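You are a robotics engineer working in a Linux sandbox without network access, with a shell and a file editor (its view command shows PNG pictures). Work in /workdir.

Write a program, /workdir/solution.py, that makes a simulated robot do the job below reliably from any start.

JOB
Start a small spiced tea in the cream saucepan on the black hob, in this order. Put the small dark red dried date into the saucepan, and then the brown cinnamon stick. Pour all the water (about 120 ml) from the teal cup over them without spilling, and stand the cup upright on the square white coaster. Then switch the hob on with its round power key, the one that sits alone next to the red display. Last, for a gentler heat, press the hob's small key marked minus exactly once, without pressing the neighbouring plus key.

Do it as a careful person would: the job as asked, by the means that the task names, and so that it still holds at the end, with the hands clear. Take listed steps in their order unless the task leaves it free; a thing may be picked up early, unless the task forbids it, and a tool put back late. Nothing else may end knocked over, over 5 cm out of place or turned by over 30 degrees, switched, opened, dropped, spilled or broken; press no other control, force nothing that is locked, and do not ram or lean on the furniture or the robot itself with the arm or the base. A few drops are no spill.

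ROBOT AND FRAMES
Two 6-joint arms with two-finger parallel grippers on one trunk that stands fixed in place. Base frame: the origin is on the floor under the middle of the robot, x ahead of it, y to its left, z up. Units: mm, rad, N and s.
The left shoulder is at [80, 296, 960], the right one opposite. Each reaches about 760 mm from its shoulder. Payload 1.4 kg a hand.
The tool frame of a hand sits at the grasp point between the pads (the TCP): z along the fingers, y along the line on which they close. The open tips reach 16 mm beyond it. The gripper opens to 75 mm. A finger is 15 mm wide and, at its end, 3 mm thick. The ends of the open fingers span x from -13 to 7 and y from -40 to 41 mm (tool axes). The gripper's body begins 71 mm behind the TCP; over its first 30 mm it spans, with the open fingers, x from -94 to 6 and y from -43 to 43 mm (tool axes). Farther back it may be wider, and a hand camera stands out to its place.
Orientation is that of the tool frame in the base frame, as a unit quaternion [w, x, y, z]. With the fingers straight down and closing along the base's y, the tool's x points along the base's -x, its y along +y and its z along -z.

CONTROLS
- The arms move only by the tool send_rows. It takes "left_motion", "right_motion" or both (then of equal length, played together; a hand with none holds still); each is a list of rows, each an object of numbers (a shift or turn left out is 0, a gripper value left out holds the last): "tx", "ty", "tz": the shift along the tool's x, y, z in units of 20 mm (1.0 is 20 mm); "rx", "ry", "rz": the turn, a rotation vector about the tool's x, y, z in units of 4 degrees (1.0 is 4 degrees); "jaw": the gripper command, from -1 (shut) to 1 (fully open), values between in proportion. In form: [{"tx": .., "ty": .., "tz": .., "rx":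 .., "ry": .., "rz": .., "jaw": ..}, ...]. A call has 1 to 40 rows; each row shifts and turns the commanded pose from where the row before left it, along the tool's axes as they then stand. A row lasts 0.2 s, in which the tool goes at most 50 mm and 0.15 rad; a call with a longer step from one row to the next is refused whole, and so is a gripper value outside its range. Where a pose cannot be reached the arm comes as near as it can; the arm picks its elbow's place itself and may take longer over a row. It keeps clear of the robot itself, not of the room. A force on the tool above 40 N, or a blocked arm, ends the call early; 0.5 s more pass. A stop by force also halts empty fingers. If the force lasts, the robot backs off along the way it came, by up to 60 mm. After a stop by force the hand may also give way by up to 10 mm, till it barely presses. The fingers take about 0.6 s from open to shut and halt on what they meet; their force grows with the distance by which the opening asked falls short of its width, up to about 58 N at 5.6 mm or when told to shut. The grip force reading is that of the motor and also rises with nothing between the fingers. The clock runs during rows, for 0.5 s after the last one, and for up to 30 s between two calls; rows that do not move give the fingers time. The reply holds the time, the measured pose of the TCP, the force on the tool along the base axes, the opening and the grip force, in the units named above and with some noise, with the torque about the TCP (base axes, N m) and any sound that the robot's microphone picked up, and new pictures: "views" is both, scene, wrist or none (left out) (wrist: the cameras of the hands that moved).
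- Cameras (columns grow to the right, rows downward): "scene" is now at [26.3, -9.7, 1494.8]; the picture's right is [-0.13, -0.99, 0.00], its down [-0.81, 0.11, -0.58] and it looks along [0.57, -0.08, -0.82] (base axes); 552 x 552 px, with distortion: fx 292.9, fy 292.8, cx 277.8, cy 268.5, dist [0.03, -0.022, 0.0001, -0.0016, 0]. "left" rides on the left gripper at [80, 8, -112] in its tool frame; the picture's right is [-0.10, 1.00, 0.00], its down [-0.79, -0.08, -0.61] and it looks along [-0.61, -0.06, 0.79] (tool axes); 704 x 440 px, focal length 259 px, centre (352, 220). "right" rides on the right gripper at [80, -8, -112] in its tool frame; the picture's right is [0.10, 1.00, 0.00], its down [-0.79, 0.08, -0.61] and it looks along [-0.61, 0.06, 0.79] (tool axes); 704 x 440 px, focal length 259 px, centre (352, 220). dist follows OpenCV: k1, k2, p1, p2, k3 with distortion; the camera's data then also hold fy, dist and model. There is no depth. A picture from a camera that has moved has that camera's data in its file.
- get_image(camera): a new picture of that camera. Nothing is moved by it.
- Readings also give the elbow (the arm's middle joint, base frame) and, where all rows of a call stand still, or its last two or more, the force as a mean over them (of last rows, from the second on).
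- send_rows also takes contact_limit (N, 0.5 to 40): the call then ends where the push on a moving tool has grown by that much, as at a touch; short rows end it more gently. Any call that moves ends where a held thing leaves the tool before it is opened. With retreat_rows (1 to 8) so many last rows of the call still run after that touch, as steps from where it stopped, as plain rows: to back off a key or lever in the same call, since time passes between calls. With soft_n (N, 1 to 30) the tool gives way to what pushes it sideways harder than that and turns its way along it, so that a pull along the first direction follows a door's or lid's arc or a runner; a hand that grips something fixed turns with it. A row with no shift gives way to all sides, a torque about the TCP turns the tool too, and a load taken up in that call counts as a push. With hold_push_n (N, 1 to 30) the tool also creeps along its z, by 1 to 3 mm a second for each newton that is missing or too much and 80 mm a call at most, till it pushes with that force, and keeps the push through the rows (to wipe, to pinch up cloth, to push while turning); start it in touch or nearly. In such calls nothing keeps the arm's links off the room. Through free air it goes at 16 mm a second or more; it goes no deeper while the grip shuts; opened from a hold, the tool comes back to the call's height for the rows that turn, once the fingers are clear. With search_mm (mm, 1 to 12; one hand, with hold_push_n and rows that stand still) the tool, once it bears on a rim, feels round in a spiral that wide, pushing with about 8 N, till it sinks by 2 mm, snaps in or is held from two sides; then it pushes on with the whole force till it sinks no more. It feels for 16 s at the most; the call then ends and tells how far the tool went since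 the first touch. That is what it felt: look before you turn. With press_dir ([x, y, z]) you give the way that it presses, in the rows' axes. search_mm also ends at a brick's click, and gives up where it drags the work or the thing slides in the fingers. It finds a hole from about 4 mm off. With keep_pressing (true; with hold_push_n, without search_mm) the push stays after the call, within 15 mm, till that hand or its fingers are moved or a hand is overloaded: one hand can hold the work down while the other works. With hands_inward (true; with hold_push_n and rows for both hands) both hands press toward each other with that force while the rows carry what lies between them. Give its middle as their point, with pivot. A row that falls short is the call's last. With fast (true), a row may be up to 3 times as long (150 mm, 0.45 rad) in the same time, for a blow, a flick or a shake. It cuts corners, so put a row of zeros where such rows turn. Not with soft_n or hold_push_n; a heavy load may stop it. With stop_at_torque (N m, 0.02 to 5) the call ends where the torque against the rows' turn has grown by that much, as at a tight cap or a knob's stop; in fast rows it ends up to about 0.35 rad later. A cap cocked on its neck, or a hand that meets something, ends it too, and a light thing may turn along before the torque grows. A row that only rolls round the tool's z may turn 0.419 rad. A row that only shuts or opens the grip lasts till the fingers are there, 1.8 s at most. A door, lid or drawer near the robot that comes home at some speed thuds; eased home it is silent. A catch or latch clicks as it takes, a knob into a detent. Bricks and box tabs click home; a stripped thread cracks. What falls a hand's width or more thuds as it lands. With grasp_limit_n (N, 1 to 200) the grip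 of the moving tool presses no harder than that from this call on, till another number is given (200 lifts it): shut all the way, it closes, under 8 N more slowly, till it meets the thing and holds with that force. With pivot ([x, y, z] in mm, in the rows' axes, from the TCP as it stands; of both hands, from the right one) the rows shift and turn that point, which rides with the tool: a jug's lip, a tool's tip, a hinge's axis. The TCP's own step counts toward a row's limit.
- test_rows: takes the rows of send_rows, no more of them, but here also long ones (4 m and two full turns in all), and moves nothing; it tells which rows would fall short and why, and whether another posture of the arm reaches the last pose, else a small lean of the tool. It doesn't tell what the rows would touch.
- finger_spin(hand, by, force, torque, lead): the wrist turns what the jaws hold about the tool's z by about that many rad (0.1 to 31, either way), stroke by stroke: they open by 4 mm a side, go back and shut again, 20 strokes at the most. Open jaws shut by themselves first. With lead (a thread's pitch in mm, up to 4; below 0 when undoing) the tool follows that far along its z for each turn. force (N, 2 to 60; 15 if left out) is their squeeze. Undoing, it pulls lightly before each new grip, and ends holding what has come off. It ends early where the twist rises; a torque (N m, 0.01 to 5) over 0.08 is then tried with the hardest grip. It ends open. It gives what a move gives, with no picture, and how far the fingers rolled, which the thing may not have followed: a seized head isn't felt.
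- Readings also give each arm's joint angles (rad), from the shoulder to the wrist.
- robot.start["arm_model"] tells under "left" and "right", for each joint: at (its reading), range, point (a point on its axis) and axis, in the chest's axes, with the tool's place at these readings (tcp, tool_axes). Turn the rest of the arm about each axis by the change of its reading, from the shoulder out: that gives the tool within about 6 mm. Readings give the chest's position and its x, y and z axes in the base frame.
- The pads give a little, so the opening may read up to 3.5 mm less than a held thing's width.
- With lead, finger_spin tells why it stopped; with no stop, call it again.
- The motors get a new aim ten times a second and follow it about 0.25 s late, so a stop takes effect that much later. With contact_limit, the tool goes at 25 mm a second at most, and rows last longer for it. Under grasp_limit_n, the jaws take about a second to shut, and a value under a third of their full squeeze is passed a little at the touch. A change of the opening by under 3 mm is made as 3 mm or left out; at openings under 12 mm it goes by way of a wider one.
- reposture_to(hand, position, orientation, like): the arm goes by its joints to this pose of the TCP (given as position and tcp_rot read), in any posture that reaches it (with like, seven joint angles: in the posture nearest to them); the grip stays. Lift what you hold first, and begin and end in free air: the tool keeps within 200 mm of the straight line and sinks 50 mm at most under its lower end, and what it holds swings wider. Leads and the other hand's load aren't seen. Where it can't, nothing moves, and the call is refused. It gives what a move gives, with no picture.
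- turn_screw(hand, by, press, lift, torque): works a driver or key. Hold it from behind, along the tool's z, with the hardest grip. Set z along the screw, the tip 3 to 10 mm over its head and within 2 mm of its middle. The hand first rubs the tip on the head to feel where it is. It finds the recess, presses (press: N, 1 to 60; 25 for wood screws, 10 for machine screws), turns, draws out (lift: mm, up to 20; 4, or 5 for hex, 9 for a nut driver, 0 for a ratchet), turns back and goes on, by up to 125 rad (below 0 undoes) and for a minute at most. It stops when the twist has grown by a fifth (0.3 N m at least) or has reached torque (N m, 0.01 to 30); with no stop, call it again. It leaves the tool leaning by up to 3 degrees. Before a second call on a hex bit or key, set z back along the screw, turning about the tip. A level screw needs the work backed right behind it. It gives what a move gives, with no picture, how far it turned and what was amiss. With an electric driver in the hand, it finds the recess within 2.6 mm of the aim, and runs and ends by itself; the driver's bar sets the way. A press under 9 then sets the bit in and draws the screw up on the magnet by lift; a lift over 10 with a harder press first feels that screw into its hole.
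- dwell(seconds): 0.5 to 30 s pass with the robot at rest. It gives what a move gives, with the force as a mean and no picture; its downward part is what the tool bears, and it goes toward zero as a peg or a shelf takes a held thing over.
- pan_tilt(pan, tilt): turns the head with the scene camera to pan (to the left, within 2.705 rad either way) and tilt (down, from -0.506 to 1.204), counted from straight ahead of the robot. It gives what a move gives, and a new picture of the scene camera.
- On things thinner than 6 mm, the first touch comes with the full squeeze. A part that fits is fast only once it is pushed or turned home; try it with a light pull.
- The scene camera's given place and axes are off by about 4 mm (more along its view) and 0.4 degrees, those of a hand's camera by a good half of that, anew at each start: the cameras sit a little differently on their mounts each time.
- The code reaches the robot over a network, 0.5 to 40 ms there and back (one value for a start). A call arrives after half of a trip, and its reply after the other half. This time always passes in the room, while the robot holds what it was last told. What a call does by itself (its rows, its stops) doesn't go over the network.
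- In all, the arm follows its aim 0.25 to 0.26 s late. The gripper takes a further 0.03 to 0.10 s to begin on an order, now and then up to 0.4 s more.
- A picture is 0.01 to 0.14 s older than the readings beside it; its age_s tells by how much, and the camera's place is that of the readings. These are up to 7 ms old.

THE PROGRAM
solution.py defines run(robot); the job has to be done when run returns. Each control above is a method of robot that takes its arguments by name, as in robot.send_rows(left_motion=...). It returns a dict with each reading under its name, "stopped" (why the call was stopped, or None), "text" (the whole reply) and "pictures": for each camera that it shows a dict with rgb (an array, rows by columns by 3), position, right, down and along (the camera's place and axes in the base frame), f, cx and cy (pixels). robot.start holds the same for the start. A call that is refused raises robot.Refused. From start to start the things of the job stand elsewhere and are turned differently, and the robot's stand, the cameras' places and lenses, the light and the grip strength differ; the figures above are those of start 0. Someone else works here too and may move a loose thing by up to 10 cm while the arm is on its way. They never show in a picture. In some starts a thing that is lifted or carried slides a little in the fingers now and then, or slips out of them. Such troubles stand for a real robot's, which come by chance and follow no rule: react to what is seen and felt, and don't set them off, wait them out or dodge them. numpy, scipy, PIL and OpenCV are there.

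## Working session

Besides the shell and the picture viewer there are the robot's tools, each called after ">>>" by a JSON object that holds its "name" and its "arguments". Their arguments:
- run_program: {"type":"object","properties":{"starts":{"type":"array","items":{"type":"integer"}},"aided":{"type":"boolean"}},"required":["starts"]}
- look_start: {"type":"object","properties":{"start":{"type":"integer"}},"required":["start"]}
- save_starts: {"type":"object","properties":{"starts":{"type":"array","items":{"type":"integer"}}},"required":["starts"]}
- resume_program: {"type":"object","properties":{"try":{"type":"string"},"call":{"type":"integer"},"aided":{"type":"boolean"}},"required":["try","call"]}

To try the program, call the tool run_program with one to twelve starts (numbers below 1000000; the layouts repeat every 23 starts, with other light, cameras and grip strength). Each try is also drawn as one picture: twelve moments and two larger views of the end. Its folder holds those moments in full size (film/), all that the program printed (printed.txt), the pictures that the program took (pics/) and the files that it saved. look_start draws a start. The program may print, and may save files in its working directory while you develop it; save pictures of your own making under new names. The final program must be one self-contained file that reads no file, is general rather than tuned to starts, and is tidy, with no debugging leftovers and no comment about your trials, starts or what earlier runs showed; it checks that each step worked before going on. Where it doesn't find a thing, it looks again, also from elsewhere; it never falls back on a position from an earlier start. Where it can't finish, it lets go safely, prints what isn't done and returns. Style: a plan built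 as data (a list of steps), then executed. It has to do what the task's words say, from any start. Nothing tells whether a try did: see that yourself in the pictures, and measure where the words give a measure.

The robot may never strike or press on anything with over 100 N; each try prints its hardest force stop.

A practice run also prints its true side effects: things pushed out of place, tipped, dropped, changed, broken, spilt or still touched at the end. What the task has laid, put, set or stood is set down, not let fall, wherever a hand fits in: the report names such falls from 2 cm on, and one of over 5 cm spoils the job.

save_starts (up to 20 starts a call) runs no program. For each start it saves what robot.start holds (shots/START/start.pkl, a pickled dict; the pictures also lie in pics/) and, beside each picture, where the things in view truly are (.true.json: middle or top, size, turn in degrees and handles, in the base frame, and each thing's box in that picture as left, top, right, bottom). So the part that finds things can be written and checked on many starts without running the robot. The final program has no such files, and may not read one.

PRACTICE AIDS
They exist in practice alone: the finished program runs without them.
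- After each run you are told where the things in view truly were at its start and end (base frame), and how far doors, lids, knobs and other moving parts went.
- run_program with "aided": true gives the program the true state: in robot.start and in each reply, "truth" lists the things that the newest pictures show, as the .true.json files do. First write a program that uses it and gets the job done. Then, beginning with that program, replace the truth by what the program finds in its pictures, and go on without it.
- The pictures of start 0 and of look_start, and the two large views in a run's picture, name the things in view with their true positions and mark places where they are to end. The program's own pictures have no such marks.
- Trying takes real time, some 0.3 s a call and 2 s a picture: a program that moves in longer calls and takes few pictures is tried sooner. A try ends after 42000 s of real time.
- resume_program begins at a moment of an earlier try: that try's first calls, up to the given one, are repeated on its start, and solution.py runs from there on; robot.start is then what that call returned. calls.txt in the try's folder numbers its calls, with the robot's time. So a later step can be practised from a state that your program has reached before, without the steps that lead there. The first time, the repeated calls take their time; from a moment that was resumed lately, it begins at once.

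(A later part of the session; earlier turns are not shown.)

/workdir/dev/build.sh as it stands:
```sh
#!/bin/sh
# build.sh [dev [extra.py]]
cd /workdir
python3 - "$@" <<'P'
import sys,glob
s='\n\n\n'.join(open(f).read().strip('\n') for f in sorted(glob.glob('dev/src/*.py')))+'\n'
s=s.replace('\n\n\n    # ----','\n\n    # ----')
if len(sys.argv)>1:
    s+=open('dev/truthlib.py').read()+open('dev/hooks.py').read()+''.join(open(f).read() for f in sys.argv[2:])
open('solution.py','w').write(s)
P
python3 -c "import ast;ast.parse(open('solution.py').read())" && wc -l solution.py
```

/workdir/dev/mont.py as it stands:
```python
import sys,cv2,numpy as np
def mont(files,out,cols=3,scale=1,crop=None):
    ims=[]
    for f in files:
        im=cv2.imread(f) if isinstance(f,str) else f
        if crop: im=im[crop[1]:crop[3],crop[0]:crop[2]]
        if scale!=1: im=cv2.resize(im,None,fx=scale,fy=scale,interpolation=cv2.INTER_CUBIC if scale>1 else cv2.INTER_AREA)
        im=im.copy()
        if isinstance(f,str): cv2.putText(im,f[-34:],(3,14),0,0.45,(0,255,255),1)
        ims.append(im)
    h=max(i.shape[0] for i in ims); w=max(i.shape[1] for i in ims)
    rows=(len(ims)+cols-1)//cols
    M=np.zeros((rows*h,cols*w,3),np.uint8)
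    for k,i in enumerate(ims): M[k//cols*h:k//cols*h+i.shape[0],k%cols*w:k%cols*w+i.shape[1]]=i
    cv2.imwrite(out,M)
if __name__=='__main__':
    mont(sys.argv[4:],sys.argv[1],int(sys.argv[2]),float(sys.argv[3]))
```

```bash
cd /workdir; cat dev/src/80_cup.py dev/src/90_run.py; cat dev/hooks.py dev/lg.sh dev/x_cup.py dev/ed.py dev/lib.py
```

```text
    # ------------------------------------------------------------ the cup

    def standing_pose(self, name, heading, origin, frame):
        """The tool's pose when a cup with this pose in the hand stands upright in the cup's or the coaster's place."""
        foot = self.world.pose(name)[0] + Z * COASTER_HEIGHT * (name == "coaster")
        tool = turn(2, heading) @ np.swapaxes(frame, -1, -2)
        return foot - (tool @ origin[..., None])[..., 0], tool

    @staticmethod
    def cup_grip(pitch, height):
        """The cup's pose in a hand that comes down on it from the side by `pitch`, camera uppermost."""
        frame = np.swapaxes(pointing(0.0, np.pi / 2 - pitch, 0.0, np.pi), -1, -2)
        return -frame[..., 2] * np.asarray(height)[..., None], frame

    def take_cup(self):
        hand = self.use(*(self.world.pose(name)[0] for name in ("cup", "coaster", "pan")))
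        hand.back_off()
        hand.arm.grip(OPEN)

        def plan():
            space = hand.space(without=("cup",))

            def cost(x):
                total = 25 * abs(x[:, 2] - 48 * DEG) + 0.2 * abs(x[:, 3] - 55)
                for name, heading, share in (("cup", x[:, 0], 1.0), ("coaster", x[:, 1], 0.5)):
                    position, tool = self.standing_pose(name, heading, *self.cup_grip(x[:, 2], x[:, 3]))
                    for back in (0, 95):
                        total += share * space.pose_cost(position - back * tool[..., 2], tool, 20, 12)
                return total

            heading, _, pitch, height = self.best("take the cup", cost,
                                                  (-3.5, -3.5, 35 * DEG, 45), (3.5, 3.5, 60 * DEG, 68), 28)

            def posture(back):
                position, tool = self.standing_pose("cup", heading, *self.cup_grip(pitch, height))
                return hand.joints(position - back * tool[:, 2], tool)
            return posture

        posture = self.close_in(hand, "cup", plan, (100, 60, 35))
        hand.creep([posture(0)], 0.3, within=3)
        self.grasp(hand, "cup")
        hand.withdraw(50 * Z, 0.4)
        hand.look()
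        return hand

    def plan_pour(self, hand):
        """A function from the cup's tilt to joint angles that keep its lip low over the pan."""
        space, (origin, frame) = hand.space(), self.world.in_hand(hand.arm)
        first, last = self.TILTS[0], self.TILTS[-1]

        def course(x, tilt):
            return x[..., :5] + x[..., 5:] * (tilt - first) / (last - first)

        def joints(x, tilt):
            at = course(x, tilt)
            tipped = turn(2, at[..., 3]) @ turn(1, tilt)
            tool = tipped @ turn(2, at[..., 4]) @ frame.T
            lip = self.world.pose("pan")[0] + PAN_HEIGHT * Z + at[..., :3]
            return hand.kin.joints(lip - tipped @ (CUP_RIM, 0, CUP_HEIGHT) - tool @ origin, tool)

        def cost(x):
            total, before = 0, None
            for tilt in self.TILTS:
                (q, far), at = joints(x, tilt), course(x, tilt)
                total += space.cost(q, far, 16) + (0 if before is None else 2 * norm(q - before) ** 2)
                before = q
                if tilt > first:
                    lands = norm(at[:, :2] + 20 * turn(2, at[:, 3])[:, :2, 0])
                    total += 0.04 * (lands + at[:, 2]) + excess(np.maximum(lands, norm(at[:, :2])), 55)
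            return total

        choice = self.best("pour", cost, (-110, -110, 0, -4, -4, -90, -90, -110, -1.3, -1.3),
                           (110, 110, 120, 4, 4, 90, 90, 20, 1.3, 1.3), 60)
        return lambda tilt: joints(choice, tilt)[0]

    def pour(self):
        world = self.world
        self.find("cup", "coaster", "pan")
        hand = self.holding("cup") or self.take_cup()
        tipped = self.close_in(hand, "pan", lambda: self.plan_pour(hand), (self.TILTS[0], 40 * DEG))
        hand.creep([tipped(tilt) for tilt in np.linspace(self.TILTS[1], self.TILTS[-1], 11)], 0.3, free=False)
        hand.arm.weight = WEIGHTS["cup"]
        self.robot.dwell(seconds=2.5)
        hand.look()
        hand.check_hold()
        emptied = "cup" in world.seen and world.pose("cup")[1][2, 2] < np.cos(98 * DEG)
        hand.back_off()
        if not emptied:
            raise Again("the cup was not seen to be tipped right over")
        world.cup_full = False

    def plan_standing(self, hand):
        """A function from height to joint angles that hold the cup upright over the coaster's middle."""
        space = hand.space(opening=OPEN, load=())

        def pose(heading, height):
            position, tool = self.standing_pose("coaster", heading, *self.world.in_hand(hand.arm))
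            return position + height * Z, tool

        def cost(x):
            position, tool = pose(x[:, 0], 0)
            return (space.pose_cost(position, tool, 20, 10) + space.pose_cost(position + 60 * Z, tool, 30)
                    + space.pose_cost(position - 95 * tool[..., 2], tool, 20)
                    + 2 * norm(hand.joints(position, tool) - hand.q))

        heading, = self.best("stand the cup on the coaster", cost, [-np.pi], [np.pi], 6)
        return lambda height: hand.joints(*pose(heading, height))

    def on_coaster(self):
        return not self.holding("cup") and norm(self.world.est["cup"][:2] - self.world.est["coaster"][:2]) < 15

    def stand_cup(self):
        world = self.world
        self.find("cup", "coaster")
        if self.on_coaster():
            return
        hand = self.holding("cup") or self.take_cup()
        world.look()
        posture = self.close_in(hand, "coaster", lambda: self.plan_standing(hand), (60,), may_hide=True)
        hand.creep([posture(14)], 0.4, within=3)
        hand.arm.weight = 0.0
        hand.creep([posture(-4)], 0.2, free=False)
        self.release(hand)
        for name in ("cup", "coaster"):
            if not self.sees(hand, name):
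                self.look_again(hand, name)
        if not self.on_coaster():
            raise Again("the cup does not stand on the middle of the coaster")

    # ------------------------------------------------------------ the keys

    def plan_press(self, hand, key):
        """A function from height to joint angles that hold the corner of the shut fingertips over a key."""
        world, space = self.world, hand.space(without=("hob",))

        def pose(x, height):
            tool = pointing(x[..., 0], x[..., 1])
            return world.placed("hob", KEYS[key]) + height * Z - tool @ (1, 0, 16), tool

        def cost(x):
            return (sum(space.pose_cost(*pose(x, height), 25) for height in (0, 80)) + 15 * abs(x[:, 1] - 0.3)
                    + 3 * abs(hand.joints(*pose(x, 0))[:, 5]))

        choice = self.best(f"press the {key} key", cost, (-2.5, 0.2), (2.5, 0.8), 10)
        return lambda height: hand.joints(*pose(choice, height))

    def press(self, key):
        """Press a key once. It is pressed again, harder, only if it has not clicked and the display is the same."""
        hand = self.use(*self.world.placed("hob", np.array(list(KEYS.values()))))
        hand.back_off()
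        hand.arm.grip(0)
        posture = self.close_in(hand, "hob", lambda: self.plan_press(hand, key), (80, 45))
        for force in self.KEY_FORCES:
            hand.go([posture(35)], 0.5, within=3)
            before = hand.look().digit()
            hand.go([posture(18)], 0.4, within=2)
            if "click" in hand.tap(posture(0), posture(35), force)["text"] or differ(before, hand.look().digit()):
                return
        raise Failed(f"the {key} key does not answer")
# ---------------------------------------------------------------- the plan

@dataclass(frozen=True)
class Step:
    what: str
    skill: object
    arguments: tuple = ()


PLAN = [
    Step("find the things", Job.survey),
    Step("put the date into the saucepan", Job.put_in_pan, ("date",)),
    Step("put the cinnamon stick into the saucepan", Job.put_in_pan, ("stick",)),
    Step("pour the water over them", Job.pour),
    Step("stand the cup on the coaster", Job.stand_cup),
    Step("switch the hob on", Job.press, ("power",)),
    Step("press minus once", Job.press, ("minus",)),
    Step("take the hands away", Job.clear_hands),
]
ATTEMPTS = 6


def carry_out(job, step):
    for _ in range(ATTEMPTS):
        try:
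            return step.skill(job, *step.arguments)
        except Again as trouble:
            print(f"Trying again to {step.what}: {trouble}.")
            job.world.look()
    raise Failed("it went amiss too often")


def run(robot):
    job = Job(robot)
    for number, step in enumerate(PLAN):
        try:
            carry_out(job, step)
        except (Failed, robot.Refused) as reason:
            print(f"Stopping, as {reason}. Not done: " + "; ".join(left.what for left in PLAN[number:]) + ".")
            with suppress(Failed, robot.Refused):
                carry_out(job, Step("let go safely", Job.give_up))
            return
    print("The tea is started.")


# ================= DEV HOOKS
import time as _t, sys as _s, traceback as _tb, pickle as _pk
_T={}; _L=open('log.txt','w'); _N=[0]; _F=open('looks.pkl','wb')
def log(*a): print(*a,file=_L,flush=True)
def _who(k=2):
    f=_s._getframe(k); out=[]
    while f and len(out)<4:
        if f.f_code.co_name not in('<lambda>','_send','_look','send','follow','_go','_search','_fol'): out.append(f.f_code.co_name)
        f=f.f_back
    return '<'.join(out[:3])
def _overlay(view,scale=1):
    w=view.world; im=np.ascontiguousarray(np.clip(view.picture.image*[170,160,142],0,255).astype(np.uint8)[...,::-1]); cam=view.camera()
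    e=cv2.morphologyEx(view.robot_mask,cv2.MORPH_GRADIENT,np.ones((2,2),np.uint8)); im[e>0]=(200,0,200); f=lambda p:np.round(p*8).astype(np.int32)
    for n in w.heights:
        P=w.placed(n,KINDS[n].shape if n in KINDS else corners((-145,145),(-175,175),(48,)))
        if cam.depth(P).min()>10: cv2.polylines(im,[f(hull(cam.project(P)))],True,(0,255,0) if n in w.seen else (0,0,255),1,cv2.LINE_AA,3)
    return im
_look0=World.look
def _look(w,*src):
    a=src[-1] if src else None; b=w.tool(a)[0] if a else None; t=_t.process_time()
    snap=dict(est=(w.est.mean.copy(),w.est.cov.copy(),dict(w.est.blocks)),heights=dict(w.heights),arm=a and a.name,arms=[dict(q=x.q,way=x.way,seen_at=x.seen_at,held=x.held and vars(x.held)) for x in w.arms])
    v=_look0(w,*src); r=w.arms[0].reply; rr=dict(r); rr['pictures']={k:dict(p,rgb=cv2.imencode('.png',np.ascontiguousarray(p['rgb']))[1]) for k,p in r['pictures'].items()}; snap['reply']=rr; _pk.dump(snap,_F); _F.flush()
    pass; _T.update({t['name']:t for t in r.get('truth',[])}); _N[0]+=1
    cv2.imwrite('v%02d.jpg'%_N[0],_overlay(v))
    c=_T.get('tooth mug')
    if c and w.holder('cup'): o,F=w.pose('cup'); log('      cup true',c['centre'],'tilt',c.get('tilt'),'est',(o+F[:,2]*50).round(),'tilt %.0f'%np.degrees(np.arccos(F[2,2])))
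    held=''.join(' %s slip %s'%(x.held.name,np.round(w.est[x.held.name+' slip']/[1,1,1,DEG,DEG,DEG]).astype(int)) for x in w.arms if x.held)
    log('LOOK%02d'%_N[0],a.name[0] if a else 's',_who(),report(w,_T,JOB_THINGS) if _T else sorted(w.seen),('shift %s'%(w.tool(a)[0]-b).round(1)) if a else '',held)
    return v
World.look=_look
_send0=Arm.send
def _send(a,rows,**o):
    st=_send0(a,rows,**o); r=a.reply; _T.update({t['name']:t for t in r.get('truth',[])})
    extra=[l for l in r['text'].split('\n') if 'sound' in l.lower() or 'heard' in l.lower()]
    log('  %5.1f'%r['time_s'],a.name[0],_who(),len(rows),o or '',np.round(r[a.name+'_position']).astype(int),'w%.1f g%.0f'%(a.opening,r[a.name+'_grip_force']),'F',np.round(r[a.name+'_ft_force']).astype(int),st or '',*extra)
    return st
Arm.send=_send
_go0=Hand.go
def _go(h,path,*a,**k):
    _go0(h,path,*a,**k); p,R=h.pose; p1,R1=h.kin.pose(path[-1]); log('      at',p.round().astype(int),'off',(p-p1).round(1),'%.1fdeg'%np.degrees(norm(rotation_vector(R.T@R1))),'gap %.0f/%.0f'%tuple(h.space().gaps(h.q)),'q',h.q.round(2))
Hand.go=_go
_search0=search
def search(*a,**k):
    t=_t.process_time(); x,c=_search0(*a,**k); log('    search',_who(),'cost %.1f'%c,np.round(x,2) if len(x)<9 else '','%.1fs'%(_t.process_time()-t)); return x,c
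_run0=run
def run(robot):
    _pk.dump(robot.start,open('start.pkl','wb'))
    try: _run0(robot)
    except Exception: _tb.print_exc(limit=-4)
    print('cpu %.0f s, looks %d'%(_t.process_time(),_N[0]))
#!/bin/sh
# lg.sh run from to
sed -n "$2,$3p" /workdir/runs/$1/log.txt | sed -e 's/<carry_out//; s/<run//; s/<put_in_pan//; s/look<sees<//; s/go<creep</creep</; s/go<travel</travel</; s/  */ /g' | cut -c1-${4:-170}
PLAN=[p for p in PLAN if 'put' not in p.what]
def sub(f,a,b,n=1):
    f='/workdir/dev/src/'+f if '/' not in f else f
    s=open(f).read(); assert a in s,(f,a); open(f,'w').write(s.replace(a,b,n))
def between(f,a,b,new):
    f='/workdir/dev/src/'+f if '/' not in f else f
    s=open(f).read(); i=s.index(a); j=s.index(b,i+1) if b else len(s); open(f,'w').write(s[:i]+new+s[j:])
import sys,json,pickle,time,types,glob,os,numpy as np
open('/tmp/_src.py','w').write('\n\n\n'.join(open(f).read().strip('\n') for f in sorted(glob.glob('/workdir/dev/src/*.py')))+'\n')
exec(compile(open('/tmp/_src.py').read(),'/tmp/_src.py','exec'),globals())
exec(open('/workdir/dev/truthlib.py').read())
class Replay:
    def __init__(s,start): s.start=start; s.reply=start
    def send_rows(s,**k): return s.reply
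def overlay(view,scale=1):
    w=view.world; im=np.ascontiguousarray(np.clip(view.picture.image*[170,160,142],0,255).astype(np.uint8)[...,::-1]); cam=view.camera()
    im[view.robot_mask>0]=im[view.robot_mask>0]//2+np.uint8([60,0,60])
    im=cv2.resize(im,None,fx=scale,fy=scale,interpolation=cv2.INTER_CUBIC); f=lambda p:np.round(((p+.5)*scale-.5)*8).astype(np.int32)
    for n in w.heights:
        P=w.placed(n,KINDS[n].shape if n in KINDS else corners((-145,145),(-175,175),(48,)))
        if cam.depth(P).min()>10: cv2.polylines(im,[f(hull(cam.project(P)))],True,(0,255,0) if n in w.seen else (0,0,255),1,cv2.LINE_AA,3)
    for s in view.edge_sightings(w.est,3):
        for p in s.pixels: cv2.circle(im,f(p).tolist(),10,(255,0,255),-1,cv2.LINE_AA,3)
    return im

def snaps(run):
    f=open(f'/workdir/runs/{run}/looks.pkl','rb'); out=[]
    while True:
        try: out.append(pickle.load(f))
        except EOFError: return out
def restore(run,n,S=None):
    """job as it was just before look n (1-based); robot replays that look"""
    s=(S or snaps(run))[n-1]; rob=Replay(pickle.load(open(f'/workdir/runs/{run}/start.pkl','rb'))); job=Job(rob); w=job.world
    w.est.mean,w.est.cov,w.est.blocks=(s['est'][0].copy(),s['est'][1].copy(),dict(s['est'][2])); w.heights=dict(s['heights'])
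    for a,d in zip(w.arms,s['arms']):
        a.q,a.way,a.seen_at=d['q'],d['way'],d['seen_at']; a.goal=a.aim=a.q; a.held=d['held'] and Held(**d['held']); a.opening=s['reply'][a.name+'_gripper_width']
    r=dict(s['reply']); r['pictures']={k:dict(p,rgb=cv2.imdecode(p['rgb'],1)) for k,p in r['pictures'].items()}; rob.reply=r
    job.arm=next((a for a in w.arms if a.name==s['arm']),None); job.truth={t['name']:t for t in r.get('truth',[])}
    return job
```

```bash
cd /workdir; dev/build.sh dev; cat dev/truthlib.py
```

```text
1717 solution.py
def true_places(T):
    """name -> (x,y,yaw) from a dict of truth records"""
    P={}; r=np.radians
    for n,k,dy in(('date','dried jujube',90),('stick','cinnamon quill',90),('cup','tooth mug',0),('coaster','blank coaster',0)):
        if k in T: P[n]=np.r_[T[k]['centre'][:2],r(T[k]['yaw']+dy)]
    for n,k,d in(('pan','saucepan',-75.5),('kettle','kettle base',0),('jug','water jug',-29)):
        if k in T: y=r(T[k]['yaw']); P[n]=np.r_[np.array(T[k]['centre'][:2])+d*np.array([np.cos(y),np.sin(y)]),y]
    if 'hob minus key' in T and 'hob plus key' in T:
        a,b=(np.array(T[k]['centre'][:2]) for k in('hob minus key','hob plus key')); y=np.round(np.arctan2(*(b-a)[::-1])/r(5))*r(5)
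        P['hob']=np.r_[a-turn(2,y)[:2,:2]@[-100,-140],y]
    return P
def report(w,T,names=None):
    out=['z%+.1f'%(w.level-740)]
    for n,p in true_places(T).items():
        if names and n not in names or w.holder(n): continue
        if n not in w.heights: out.append(n+':NONE'); continue
        d=w.est[n]-p; per=KINDS[n].period if n in KINDS else 2*np.pi
        out.append('%s%s %.0f,%.0f'%(n[:3],'' if n in w.seen else '?',d[0],d[1])+('/%.0f'%np.degrees((d[2]+per/2)%per-per/2) if per else ''))
    return ' '.join(out)
```

>>> {"name": "run_program", "arguments": {"starts": [10,0,3], "aided": true}}

```text
start 10: the program ran to its end; ended at 323 s after 141 calls; force stops 0; side effects: none; picture: runs/013_start10/film.png
truly, at the start (base frame, mm): dried jujube middle [460.0, 114.0, 749.0], turned 52.0 degrees; saucepan middle [726.0, 3.0, 832.0], turned -25.0 degrees; cinnamon quill middle [469.0, 30.0, 746.0], turned -44.0 degrees; tooth mug middle [481.0, 231.0, 790.0], turned 2.0 degrees; blank coaster middle [350.0, 63.0, 742.0], turned -92.0 degrees; hob power key middle [636.0, -198.0, 788.0], slid to -0.0 (shut 0.0, open 2.0); hob minus key middle [495.0, -57.0, 788.0], slid to -0.0 (shut 0.0, open 2.0); hob plus key middle [530.0, -92.0, 788.0], slid to -0.0 (shut 0.0, open 2.0); kettle switch middle [339.0, 294.0, 778.0], turned to 0.0 degrees (shut 0.0, open 14.0); electric kettle middle [378.0, 360.0, 848.0], turned -120.0 degrees; kettle lid middle [390.0, 381.0, 944.0], turned to -0.0 degrees (shut 0.0, open 82.0); kettle base middle [392.0, 385.0, 751.0], turned -120.0 degrees; water jug middle [635.0, 298.0, 860.0], turned -45.0 degrees; chopstick middle [385.0, 223.0, 607.0], turned 45.0 degrees; chopstick middle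 [400.0, 209.0, 607.0], turned 45.0 degrees; chopstick middle [371.0, 237.0, 607.0], turned 45.0 degrees
truly, at the end (base frame, mm): saucepan middle [726.0, 3.0, 832.0], turned -25.0 degrees; cinnamon quill middle [668.0, 74.0, 798.0], turned -145.0 degrees; tooth mug middle [358.0, 67.0, 794.0], turned -12.0 degrees; blank coaster middle [350.0, 63.0, 742.0], turned -92.0 degrees; hob power key middle [636.0, -198.0, 788.0], slid to -0.0 (shut 0.0, open 2.0); hob minus key middle [495.0, -57.0, 788.0], slid to -0.0 (shut 0.0, open 2.0); hob plus key middle [530.0, -92.0, 788.0], slid to -0.0 (shut 0.0, open 2.0); kettle lid middle [390.0, 381.0, 944.0], turned to -0.0 degrees (shut 0.0, open 82.0); electric kettle middle [378.0, 360.0, 848.0], turned -120.0 degrees; kettle switch middle [339.0, 294.0, 778.0], turned to 0.0 degrees (shut 0.0, open 14.0)
truly, parts that move: hob power key slides from 0 (shut) to 2 (open) mm: -0 at the start, -0 to -0 on the way, -0 at the end; hob minus key slides from 0 (shut) to 2 (open) mm: -0 at the start, -0 to -0 on the way, -0 at the end; hob plus key slides from 0 (shut) to 2 (open) mm: -0 at the start, -0 to -0 on the way, -0 at the end; kettle switch turns from 0 (shut) to 14 (open) degrees: 0 at the start, 0 to 0 on the way, 0 at the end; kettle lid turns from 0 (shut) to 82 (open) degrees: -0 at the start, -0 to -0 on the way, -0 at the end; kitchen desk cutlery tray slides from 0 (shut) to 257 (open) mm: -0 at the start, -0 to -0 on the way, -0 at the end; air fryer temperature dial turns from 0 (shut) to 270 (open) degrees: 0 at the start, 0 to 0 on the way, 0 at the end; air fryer timer dial turns from 0 (shut) to 270 (open) degrees: 0 at the start, 0 to 0 on the way, 0 at the end
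Trying again to pour the water over them: no free way was found.
Stopping, as the power key does not answer. Not done: switch the hob on; press minus once; take the hands away.
cpu 53 s, looks 47

start 0: the program ran to its end; ended at 248 s after 117 calls; force stops 0; side effects: none; picture: runs/013_start0/film.png
truly, at the start (base frame, mm): dried jujube middle [444.0, 195.0, 749.0], turned -135.0 degrees; saucepan middle [726.0, 3.0, 832.0], turned -25.0 degrees; cinnamon quill middle [430.0, 51.0, 746.0], turned -81.0 degrees; tooth mug middle [507.0, 161.0, 790.0], turned 138.0 degrees; blank coaster middle [314.0, 132.0, 742.0], turned 63.0 degrees; hob power key middle [636.0, -198.0, 788.0], slid to -0.0 (shut 0.0, open 2.0); hob minus key middle [495.0, -57.0, 788.0], slid to -0.0 (shut 0.0, open 2.0); hob plus key middle [530.0, -92.0, 788.0], slid to -0.0 (shut 0.0, open 2.0); kettle switch middle [339.0, 294.0, 778.0], turned to 0.0 degrees (shut 0.0, open 14.0); electric kettle middle [378.0, 360.0, 848.0], turned -120.0 degrees; kettle lid middle [390.0, 381.0, 944.0], turned to -0.0 degrees (shut 0.0, open 82.0); kettle base middle [392.0, 385.0, 751.0], turned -120.0 degrees; water jug middle [635.0, 298.0, 860.0], turned -45.0 degrees; chopstick middle [400.0, 209.0, 607.0], turned 45.0 degrees; chopstick middle [414.0, 194.0, 607.0], turned 45.0 degrees; chopstick middle [428.0, 180.0, 607.0], turned 45.0 degrees
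truly, at the end (base frame, mm): saucepan middle [726.0, 3.0, 832.0], turned -25.0 degrees; tooth mug middle [316.0, 139.0, 794.0], turned 155.0 degrees; blank coaster middle [314.0, 132.0, 742.0], turned 63.0 degrees; hob power key middle [636.0, -198.0, 788.0], slid to -0.0 (shut 0.0, open 2.0); hob minus key middle [495.0, -57.0, 788.0], slid to -0.0 (shut 0.0, open 2.0); hob plus key middle [530.0, -92.0, 788.0], slid to -0.0 (shut 0.0, open 2.0); kettle lid middle [390.0, 381.0, 944.0], turned to -0.0 degrees (shut 0.0, open 82.0); electric kettle middle [378.0, 360.0, 848.0], turned -120.0 degrees; kettle switch middle [339.0, 294.0, 778.0], turned to 0.0 degrees (shut 0.0, open 14.0)
truly, parts that move: hob power key slides from 0 (shut) to 2 (open) mm: -0 at the start, -0 to -0 on the way, -0 at the end; hob minus key slides from 0 (shut) to 2 (open) mm: -0 at the start, -0 to -0 on the way, -0 at the end; hob plus key slides from 0 (shut) to 2 (open) mm: -0 at the start, -0 to -0 on the way, -0 at the end; kettle switch turns from 0 (shut) to 14 (open) degrees: 0 at the start, 0 to 0 on the way, 0 at the end; kettle lid turns from 0 (shut) to 82 (open) degrees: -0 at the start, -0 to -0 on the way, -0 at the end; kitchen desk cutlery tray slides from 0 (shut) to 257 (open) mm: -0 at the start, -0 to -0 on the way, -0 at the end; air fryer temperature dial turns from 0 (shut) to 270 (open) degrees: 0 at the start, 0 to 0 on the way, 0 at the end; air fryer timer dial turns from 0 (shut) to 270 (open) degrees: 0 at the start, 0 to 0 on the way, 0 at the end
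Trying again to put the date into the saucepan: the date slipped out of the fingers.
The tea is started.
cpu 36 s, looks 38

start 3: the program ran to its end; ended at 254 s after 112 calls; force stops 0; side effects: none; picture: runs/013_start3/film.png
truly, at the start (base frame, mm): dried jujube middle [532.0, 86.0, 749.0], turned -19.0 degrees; saucepan middle [726.0, 3.0, 832.0], turned -25.0 degrees; cinnamon quill middle [373.0, 53.0, 746.0], turned 114.0 degrees; tooth mug middle [483.0, 163.0, 790.0], turned 84.0 degrees; blank coaster middle [308.0, 125.0, 742.0], turned -168.0 degrees; hob power key middle [636.0, -198.0, 788.0], slid to -0.0 (shut 0.0, open 2.0); hob minus key middle [495.0, -57.0, 788.0], slid to -0.0 (shut 0.0, open 2.0); hob plus key middle [530.0, -92.0, 788.0], slid to -0.0 (shut 0.0, open 2.0); kettle switch middle [339.0, 294.0, 778.0], turned to 0.0 degrees (shut 0.0, open 14.0); electric kettle middle [378.0, 360.0, 848.0], turned -120.0 degrees; kettle lid middle [390.0, 381.0, 944.0], turned to -0.0 degrees (shut 0.0, open 82.0); kettle base middle [392.0, 385.0, 751.0], turned -120.0 degrees; water jug middle [635.0, 298.0, 860.0], turned -45.0 degrees; chopstick middle [400.0, 209.0, 607.0], turned 45.0 degrees; chopstick middle [414.0, 194.0, 607.0], turned 45.0 degrees; chopstick middle [428.0, 180.0, 607.0], turned 45.0 degrees
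truly, at the end (base frame, mm): saucepan middle [726.0, 3.0, 832.0], turned -25.0 degrees; tooth mug middle [307.0, 125.0, 794.0], turned -117.0 degrees; blank coaster middle [308.0, 125.0, 742.0], turned -168.0 degrees; hob power key middle [636.0, -198.0, 788.0], slid to -0.0 (shut 0.0, open 2.0); hob minus key middle [495.0, -57.0, 788.0], slid to -0.0 (shut 0.0, open 2.0); hob plus key middle [530.0, -92.0, 788.0], slid to -0.0 (shut 0.0, open 2.0); kettle lid middle [390.0, 381.0, 944.0], turned to -0.0 degrees (shut 0.0, open 82.0); electric kettle middle [378.0, 360.0, 848.0], turned -120.0 degrees
truly, parts that move: hob power key slides from 0 (shut) to 2 (open) mm: -0 at the start, -0 to -0 on the way, -0 at the end; hob minus key slides from 0 (shut) to 2 (open) mm: -0 at the start, -0 to -0 on the way, -0 at the end; hob plus key slides from 0 (shut) to 2 (open) mm: -0 at the start, -0 to -0 on the way, -0 at the end; kettle switch turns from 0 (shut) to 14 (open) degrees: 0 at the start, 0 to 0 on the way, 0 at the end; kettle lid turns from 0 (shut) to 82 (open) degrees: -0 at the start, -0 to -0 on the way, -0 at the end; kitchen desk cutlery tray slides from 0 (shut) to 257 (open) mm: -0 at the start, -0 to -0 on the way, -0 at the end; air fryer temperature dial turns from 0 (shut) to 270 (open) degrees: 0 at the start, 0 to 0 on the way, 0 at the end; air fryer timer dial turns from 0 (shut) to 270 (open) degrees: 0 at the start, 0 to 0 on the way, 0 at the end
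The tea is started.
cpu 38 s, looks 36
```

View /workdir/runs/013_start0/film.png

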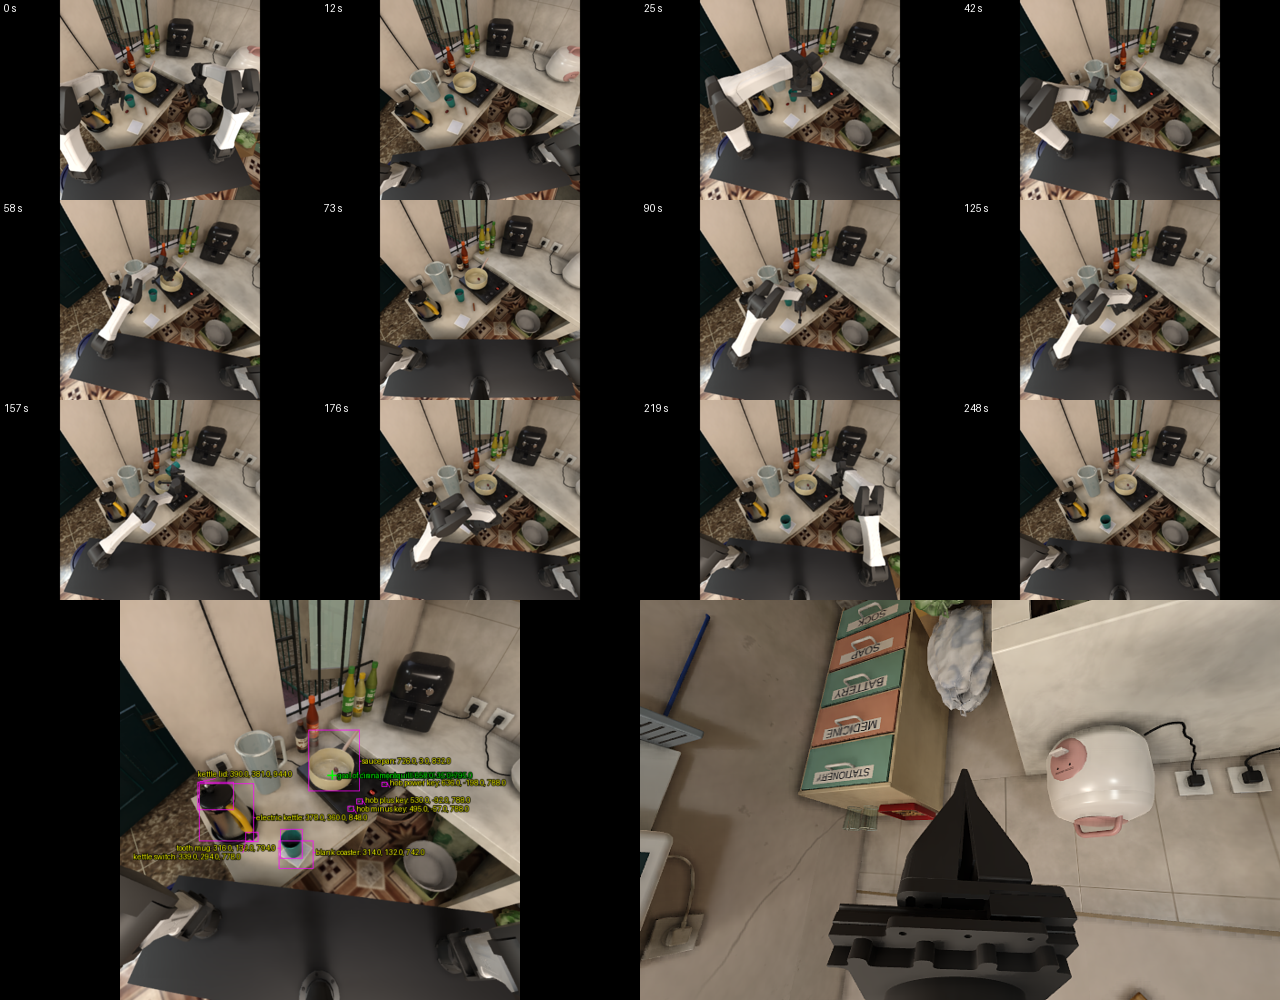

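```bash
cd /workdir; wc -l runs/013_start10/log.txt; grep -n "plan_press" runs/013_start10/log.txt; tail -62 runs/013_start10/log.txt | sed -e 's/<carry_out//; s/<run//; s/  */ /g' | cut -c1-170
```

```text
243 runs/013_start10/log.txt
191:    search best<plan_press<close_in cost 2.7 [0.18 0.48] 0.1s
 search look_at<calibrate<use cost 59.3 [0.39 0.77 0.59 1.36 1.22 0.71] 0.3s
 259.0 r go<travel<look_at 25 [ 481 -33 1043] w75.0 g0 F [-2 -1 0] 
 at [ 482 -35 1044] off [0.3 0.6 0.2] 0.2deg gap 176/270 q [0.39 0.78 0.57 1.37 1.22 0.71]
LOOK34 r look<look_at<calibrate z-0.9 dat 16,-36/37 sti? -3,-0/-1 cup? -2,2 coa? -2,2/0 pan? -3,1 hob? -1,0/-0 shift [ 0.3 -11.8 -10.2] 
 search look_at<calibrate<use cost 56.0 [ 0.83 0.78 0.57 1.37 1.92 -0.7 ] 0.3s
 263.9 r go<travel<look_at 16 [ 450 18 1039] w75.0 g0 F [6 6 3] 
 at [ 454 5 1041] off [-0.8 -0.6 -2.5] 0.2deg gap 173/267 q [ 0.83 0.77 0.6 1.35 1.92 -0.7 ]
LOOK35 r look<look_at<calibrate z-2.2 dat 16,-34/26 sti -3,0/-4 cup -1,2 coa -1,2/0 pan 11,-39 hob? -1,0/-0 shift [ -7.6 -18.5 5. ] 
 266.4 r grip<press 2 {'grasp_limit_n': 200} [ 449 18 1045] w0.0 g44 F [-2 -3 -3] 
 search best<plan_press<close_in cost 2.7 [0.18 0.48] 0.1s
 269.2 r go<travel<close_in 11 [ 643 -178 871] w0.0 g43 F [-9 -2 -1] 
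 at [ 630 -200 884] off [ 1.7 -1.1 1.5] 0.2deg gap 81/131 q [ 0.17 1.12 0.53 1.01 1.57 -0. ]
LOOK36 r look<sees<close_in z-2.2 dat? 16,-34/26 sti? -3,0/-4 cup? -1,2 coa? -1,2/0 pan? 11,-39 hob? -1,0/-0 shift [0. 0. 0.] 
LOOK37 s sees<close_in<press z-2.0 dat? 16,-34/26 sti -3,1/-2 cup -1,2 coa -1,2/0 pan -5,-0 hob -1,0/-0 
 272.1 r go<creep<close_in 3 [ 638 -178 835] w0.0 g44 F [9 1 0] 
 at [ 629 -200 846] off [-0. -1.2 -1.5] 0.5deg gap 43/93 q [ 0.17 1.09 0.72 0.85 1.57 -0. ]
LOOK38 r look<sees<close_in z-2.0 dat? 16,-34/26 sti? -3,1/-2 cup? -1,2 coa? -1,2/0 pan -5,-0 hob? -1,0/-0 shift [0. 0. 0.] 
LOOK39 s sees<close_in<press z-1.9 dat? 16,-34/26 sti -3,1/-2 cup -1,2 coa -1,2/0 pan -4,-0 hob -1,1/-0 
 274.8 r go<press 2 [ 637 -175 825] w0.0 g44 F [6 0 0] 
 at [ 629 -200 836] off [ 0.7 -0.9 -1.7] 0.4deg gap 32/82 q [0.17 1.09 0.76 0.81 1.57 0. ]
LOOK40 r look<press z-1.9 dat? 16,-34/26 sti? -3,1/-2 cup? -1,2 coa? -1,2/0 pan -4,-0 hob? -1,1/-0 shift [0. 0. 0.] 
 276.7 r go<press 3 [ 636 -172 811] w0.0 g44 F [6 0 3] 
 277.6 r go<press 2 [ 636 -174 811] w0.0 g44 F [6 1 3] 
 at [ 629 -198 822] off [0.4 1.3 1.1] 0.2deg gap 18/68 q [0.18 1.09 0.82 0.74 1.57 0. ]
 280.7 r tap<press 13 [ 634 -176 832] w0.0 g44 F [ 4 1 -1] 
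LOOK41 r look<press z-1.9 dat? 16,-34/26 sti? -3,1/-2 cup? -1,2 coa? -1,2/0 pan -4,-0 hob? -1,1/-0 shift [0. 0. 0.] 
 282.5 r go<press 2 [ 632 -181 823] w0.0 g43 F [-12 -2 1] 
 283.4 r go<press 2 [ 634 -180 822] w0.0 g44 F [-6 -1 0] 
 at [ 627 -199 837] off [-1.9 -0.5 -0.7] 0.3deg gap 33/83 q [ 0.18 1.07 0.79 0.79 1.57 -0. ]
LOOK42 r look<press z-1.9 dat? 16,-34/26 sti? -3,1/-2 cup? -1,2 coa? -1,2/0 pan? -4,-0 hob? -1,1/-0 shift [0. 0. 0.] 
 285.4 r go<press 3 [ 638 -180 810] w0.0 g44 F [3 2 4] 
 286.3 r go<press 2 [ 637 -177 811] w0.0 g44 F [5 1 3] 
 287.2 r go<press 2 [ 637 -177 812] w0.0 g44 F [5 1 2] 
 at [ 630 -200 822] off [ 1.1 -1.2 1.5] 0.6deg gap 19/69 q [ 0.17 1.08 0.84 0.73 1.58 -0. ]
 290.9 r tap<press 16 [ 627 -177 817] w0.0 g44 F [ 0 -1 -3] 
LOOK43 r look<press z-1.9 dat? 16,-34/26 sti? -3,1/-2 cup? -1,2 coa? -1,2/0 pan? -4,-0 hob? -1,1/-0 shift [0. 0. 0.] 
 292.7 r go<press 2 [ 628 -176 816] w0.0 g44 F [-2 0 1] 
 293.6 r go<press 2 [ 632 -179 819] w0.0 g44 F [-6 -2 0] 
 294.5 r go<press 2 [ 635 -178 822] w0.0 g44 F [-8 -2 0] 
 at [ 629 -198 837] off [-0. 1. -0.4] 0.2deg gap 34/84 q [0.18 1.08 0.79 0.79 1.57 0. ]
LOOK44 r look<press z-1.9 dat? 16,-34/26 sti? -3,1/-2 cup? -1,2 coa? -1,2/0 pan? -4,-0 hob? -1,1/-0 shift [0. 0. 0.] 
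 296.4 r go<press 3 [ 636 -178 811] w0.0 g44 F [2 1 4] 
 297.4 r go<press 2 [ 636 -178 810] w0.0 g44 F [2 0 5] 
 298.3 r go<press 2 [ 636 -178 810] w0.0 g44 F [4 1 5] 
 at [ 628 -199 822] off [-0.4 -0. 0.8] 0.2deg gap 18/68 q [0.18 1.09 0.82 0.75 1.57 0. ]
 303.0 r tap<press 21 [ 623 -182 827] w0.0 g44 F [ 8 2 -1] 
LOOK45 r look<press z-1.9 dat? 16,-34/26 sti? -3,1/-2 cup? -1,2 coa? -1,2/0 pan -4,-0 hob? -1,1/-0 shift [-0. -0. -0.1] 
 304.8 r go<press 2 [ 622 -182 824] w0.0 g44 F [-4 -2 1] 
 305.7 r go<press 2 [ 624 -175 819] w0.0 g44 F [-7 -1 -1] 
 306.6 r go<press 2 [ 625 -176 823] w0.0 g44 F [-6 -1 0] 
 at [ 619 -199 837] off [-9.4 0.2 -0.7] 0.4deg gap 33/83 q [0.18 1.03 0.88 0.76 1.57 0. ]
LOOK46 r look<press z-1.9 dat? 16,-34/26 sti? -3,1/-2 cup? -1,2 coa? -1,2/0 pan? -4,-0 hob? -1,1/-0 shift [0. 0. 0.] 
 308.6 r go<press 3 [ 630 -179 811] w0.0 g44 F [-2 -2 3] 
 309.5 r go<press 2 [ 630 -178 810] w0.0 g44 F [-4 -1 2] 
 310.4 r go<press 2 [ 630 -179 810] w0.0 g44 F [4 1 4] 
 at [ 624 -198 825] off [-5. 1.2 3.9] 0.7deg gap 21/71 q [0.18 1.04 0.91 0.7 1.57 0. ]
 314.9 r tap<press 29 [ 629 -177 810] w0.0 g44 F [-7 -2 4] stopped in row 20 (right hand): the arm was blocked (hand on something outside); the commanded pose is now the 
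LOOK47 r look<press z-1.9 dat? 16,-34/26 sti? -3,1/-2 cup? -1,2 coa? -1,2/0 pan? -4,-0 hob? -1,1/-0 shift [ 0.2 -1.1 -0. ] 
 317.0 r go<back_off<clear_hands 4 [ 644 -182 845] w0.0 g44 F [-13 -3 -1] 
 at [ 634 -202 860] off [ 3.8 -2. -24.8] 1.6deg gap 56/106 q [ 0.17 1.21 0.44 1.04 1.58 -0. ]
 322.9 r go<travel<rest 27 [ 179 -552 1099] w0.0 g44 F [ 2 -2 3] 
 at [ 165 -539 1105] off [12.1 1. -7.3] 2.2deg gap 30/352 q [-1.11 -0.35 1.68 1.17 1.65 0.04]
```

```bash
cd /workdir; R=runs/013_start10; python3 dev/mont.py view/m.jpg 2 1 $R/v34.jpg $R/v35.jpg $R/v36.jpg $R/v40.jpg; grep -n -B12 -A8 "plan_pour" $R/log.txt | sed -e 's/<carry_out//; s/<run//; s/  */ /g' | cut -c1-170 | head -70
```

```text
101- at [460 196 837] off [ 0.5 -0.3 -0.5] 0.4deg gap 12/76 q [ 0.61 0.74 1.7 0.76 2.3 -1.49]
102-LOOK18 l look<sees<close_in z-2.2 dat? -1,-3/1 sti? -3,-4/-0 cup -1,-1 coa? -2,0/-0 pan? -3,-1 hob? -2,-2/-0 shift [ 0. -0.4 -0.6] 
103- 118.0 l go<creep<close_in 3 [469 215 816] w75.0 g0 F [0 0 1] 
104- at [468 210 819] off [ 0.5 -0.7 -0.2] 0.4deg gap 6/58 q [ 0.57 0.77 1.73 0.66 2.3 -1.54]
105-LOOK19 l look<sees<close_in z-2.2 dat? -1,-3/1 sti? -3,-4/-0 cup -1,-1 coa? -2,0/-0 pan? -3,-1 hob? -2,-2/-0 shift [ 0.2 -0.1 0.2] 
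106- 120.4 l go<creep<take_cup 5 [482 236 790] w75.0 g0 F [ 0 -1 2] 
107- at [481 231 794] off [1.2 0.1 0.7] 0.3deg gap 4/33 q [ 0.51 0.83 1.75 0.53 2.3 -1.62]
108- 122.0 l grip<grasp<take_cup 2 {'grasp_limit_n': 200.0} [482 237 790] w63.2 g57 F [ 1 -1 2] 
109- 123.5 l go<withdraw<take_cup 5 [483 238 841] w63.2 g57 F [ 0 -1 -4] 
110- at [483 233 844] off [ 0.3 1.7 -0.1] 0.1deg gap 50/50 q [ 0.5 0.7 1.74 0.66 2.3 -1.63]
111- cup true [482.0, 231.0, 840.0] tilt 0 est [482. 231. 838.] tilt 1
112-LOOK20 l look<take_cup<pour z-2.2 dat? -1,-3/1 sti? -3,-4/-0 coa? -2,0/-0 pan? -3,-1 hob? -2,-2/-0 shift [ 0. -0. -0.] cup slip [ 0 0 0 0 -1 0]
113: search best<plan_pour<close_in cost 15.8 2.3s
114- search route<travel<close_in cost 33.4 [0.4 0.41 1.48 1.46 1.08 0.85] 2.0s
115- search route<travel<close_in cost 67.5 2.3s
116- cup true [482.0, 231.0, 840.0] tilt 0 est [481. 231. 839.] tilt 1
117-LOOK21 s carry_out<run z-2.4 dat -1,-2/0 sti -3,-2/0 coa -2,0/-0 pan -3,-1 hob -2,-2/-0 cup slip [ 0 0 0 0 -1 0]
118: search best<plan_pour<close_in cost 15.8 2.5s
119- search route<travel<close_in cost 4.3 [ 0.86 0.79 1.21 1.08 1.89 -1.59] 2.0s
120- 141.8 l go<travel<close_in 24 [580 -43 908] w63.2 g57 F [-7 5 -3] 
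121- at [576 -45 908] off [1.4 0.5 2.3] 0.3deg gap 17/109 q [ 0.72 1.04 0.75 0.88 1.83 -1.91]
122- cup true [576.0, -48.0, 904.0] tilt 28 est [572. -50. 901.] tilt 29
123-LOOK22 l look<sees<close_in z-3.0 dat -1,-2/1 sti -1,-2/-1 coa -1,-1/0 pan -3,-2 hob? -1,-3/-0 shift [-1.6 -2. -2.6] cup slip [ 0 0 0 0 -2 0]
124- 144.3 l go<creep<close_in 5 [596 -40 913] w63.2 g57 F [-7 6 -3] 
125- at [590 -45 910] off [ 0.7 -0.5 1.4] 0.2deg gap 18/115 q [ 0.67 1.06 0.68 0.87 1.67 -1.8 ]
126- cup true [592.0, -45.0, 910.0] tilt 40 est [588. -48. 909.] tilt 41
--
128- cup true [592.0, -45.0, 910.0] tilt 40 est [588. -48. 909.] tilt 41
129-LOOK24 s sees<close_in<pour z-2.8 dat? -1,-2/2 sti? -1,-2/-1 coa -1,-1/0 pan? -3,-2 hob -1,-3/-0 cup slip [ 0 0 -1 0 -2 0]
130- 147.7 l go<back_off<look_at 5 [576 -42 906] w63.2 g57 F [10 -9 0] 
131- at [572 -47 905] off [-2.8 0.2 -0.7] 0.7deg gap 20/107 q [ 0.73 1.04 0.76 0.89 1.82 -1.92]
132- search look_at<look_again<close_in cost 15.3 [0.2 0.81 1.07 1.28 1.07 1.85] 0.3s
133- search route<travel<look_at cost 20.2 [ 0.8 0.48 1.69 1.29 1.88 -0.56] 2.3s
134- search route<travel<look_at cost 42.9 2.8s
135- 161.6 l go<travel<look_at 40 [315 119 887] w63.2 g57 F [-4 3 -2] 
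136- 169.4 l go<travel<look_at 36 [504 100 926] w62.8 g56 F [-4 0 -2] 
137- at [498 95 921] off [-0.5 1.2 -1.6] 0.7deg gap 58/124 q [0.2 0.81 1.08 1.27 1.08 1.85]
138- cup true [501.0, 101.0, 921.0] tilt 16 est [500. 101. 919.] tilt 17
139-LOOK25 l look<look_at<look_again z-2.6 dat -0,-2/2 sti -2,-3/0 coa -2,-0/0 pan -3,-2 hob -2,-2/-0 shift [1.4 0.5 1.6] cup slip [-2 -1 -2 1 0 0]
140: search best<plan_pour<close_in cost 15.0 2.3s
141- search route<travel<close_in cost 34.0 [ 1.35 0.13 1.78 1.48 2.14 -1.99] 2.3s
142- search route<travel<close_in cost 39.4 2.5s
143- 186.0 l go<travel<close_in 40 [297 82 936] w62.8 g56 F [ 3 -2 -1] 
144- 194.5 l go<travel<close_in 40 [251 70 998] w62.8 g56 F [ 1 -3 -2] 
145- 201.7 l go<travel<close_in 33 [654 5 922] w62.8 g55 F [-6 4 -2] 
146- at [648 -1 921] off [-1.5 2.2 -1.5] 0.5deg gap 16/122 q [ 0.67 1.18 0.65 0.61 2.16 -1.9 ]
147- cup true [651.0, -1.0, 917.0] tilt 28 est [646. -4. 915.] tilt 28
148-LOOK26 l look<sees<close_in z-2.6 dat? -0,-2/2 sti -2,-3/-0 coa? -2,-0/0 pan -3,-2 hob? -2,-2/-0 shift [-0.3 0.2 -1.4] cup slip [ 0 0 -2 1 -2 0]
```

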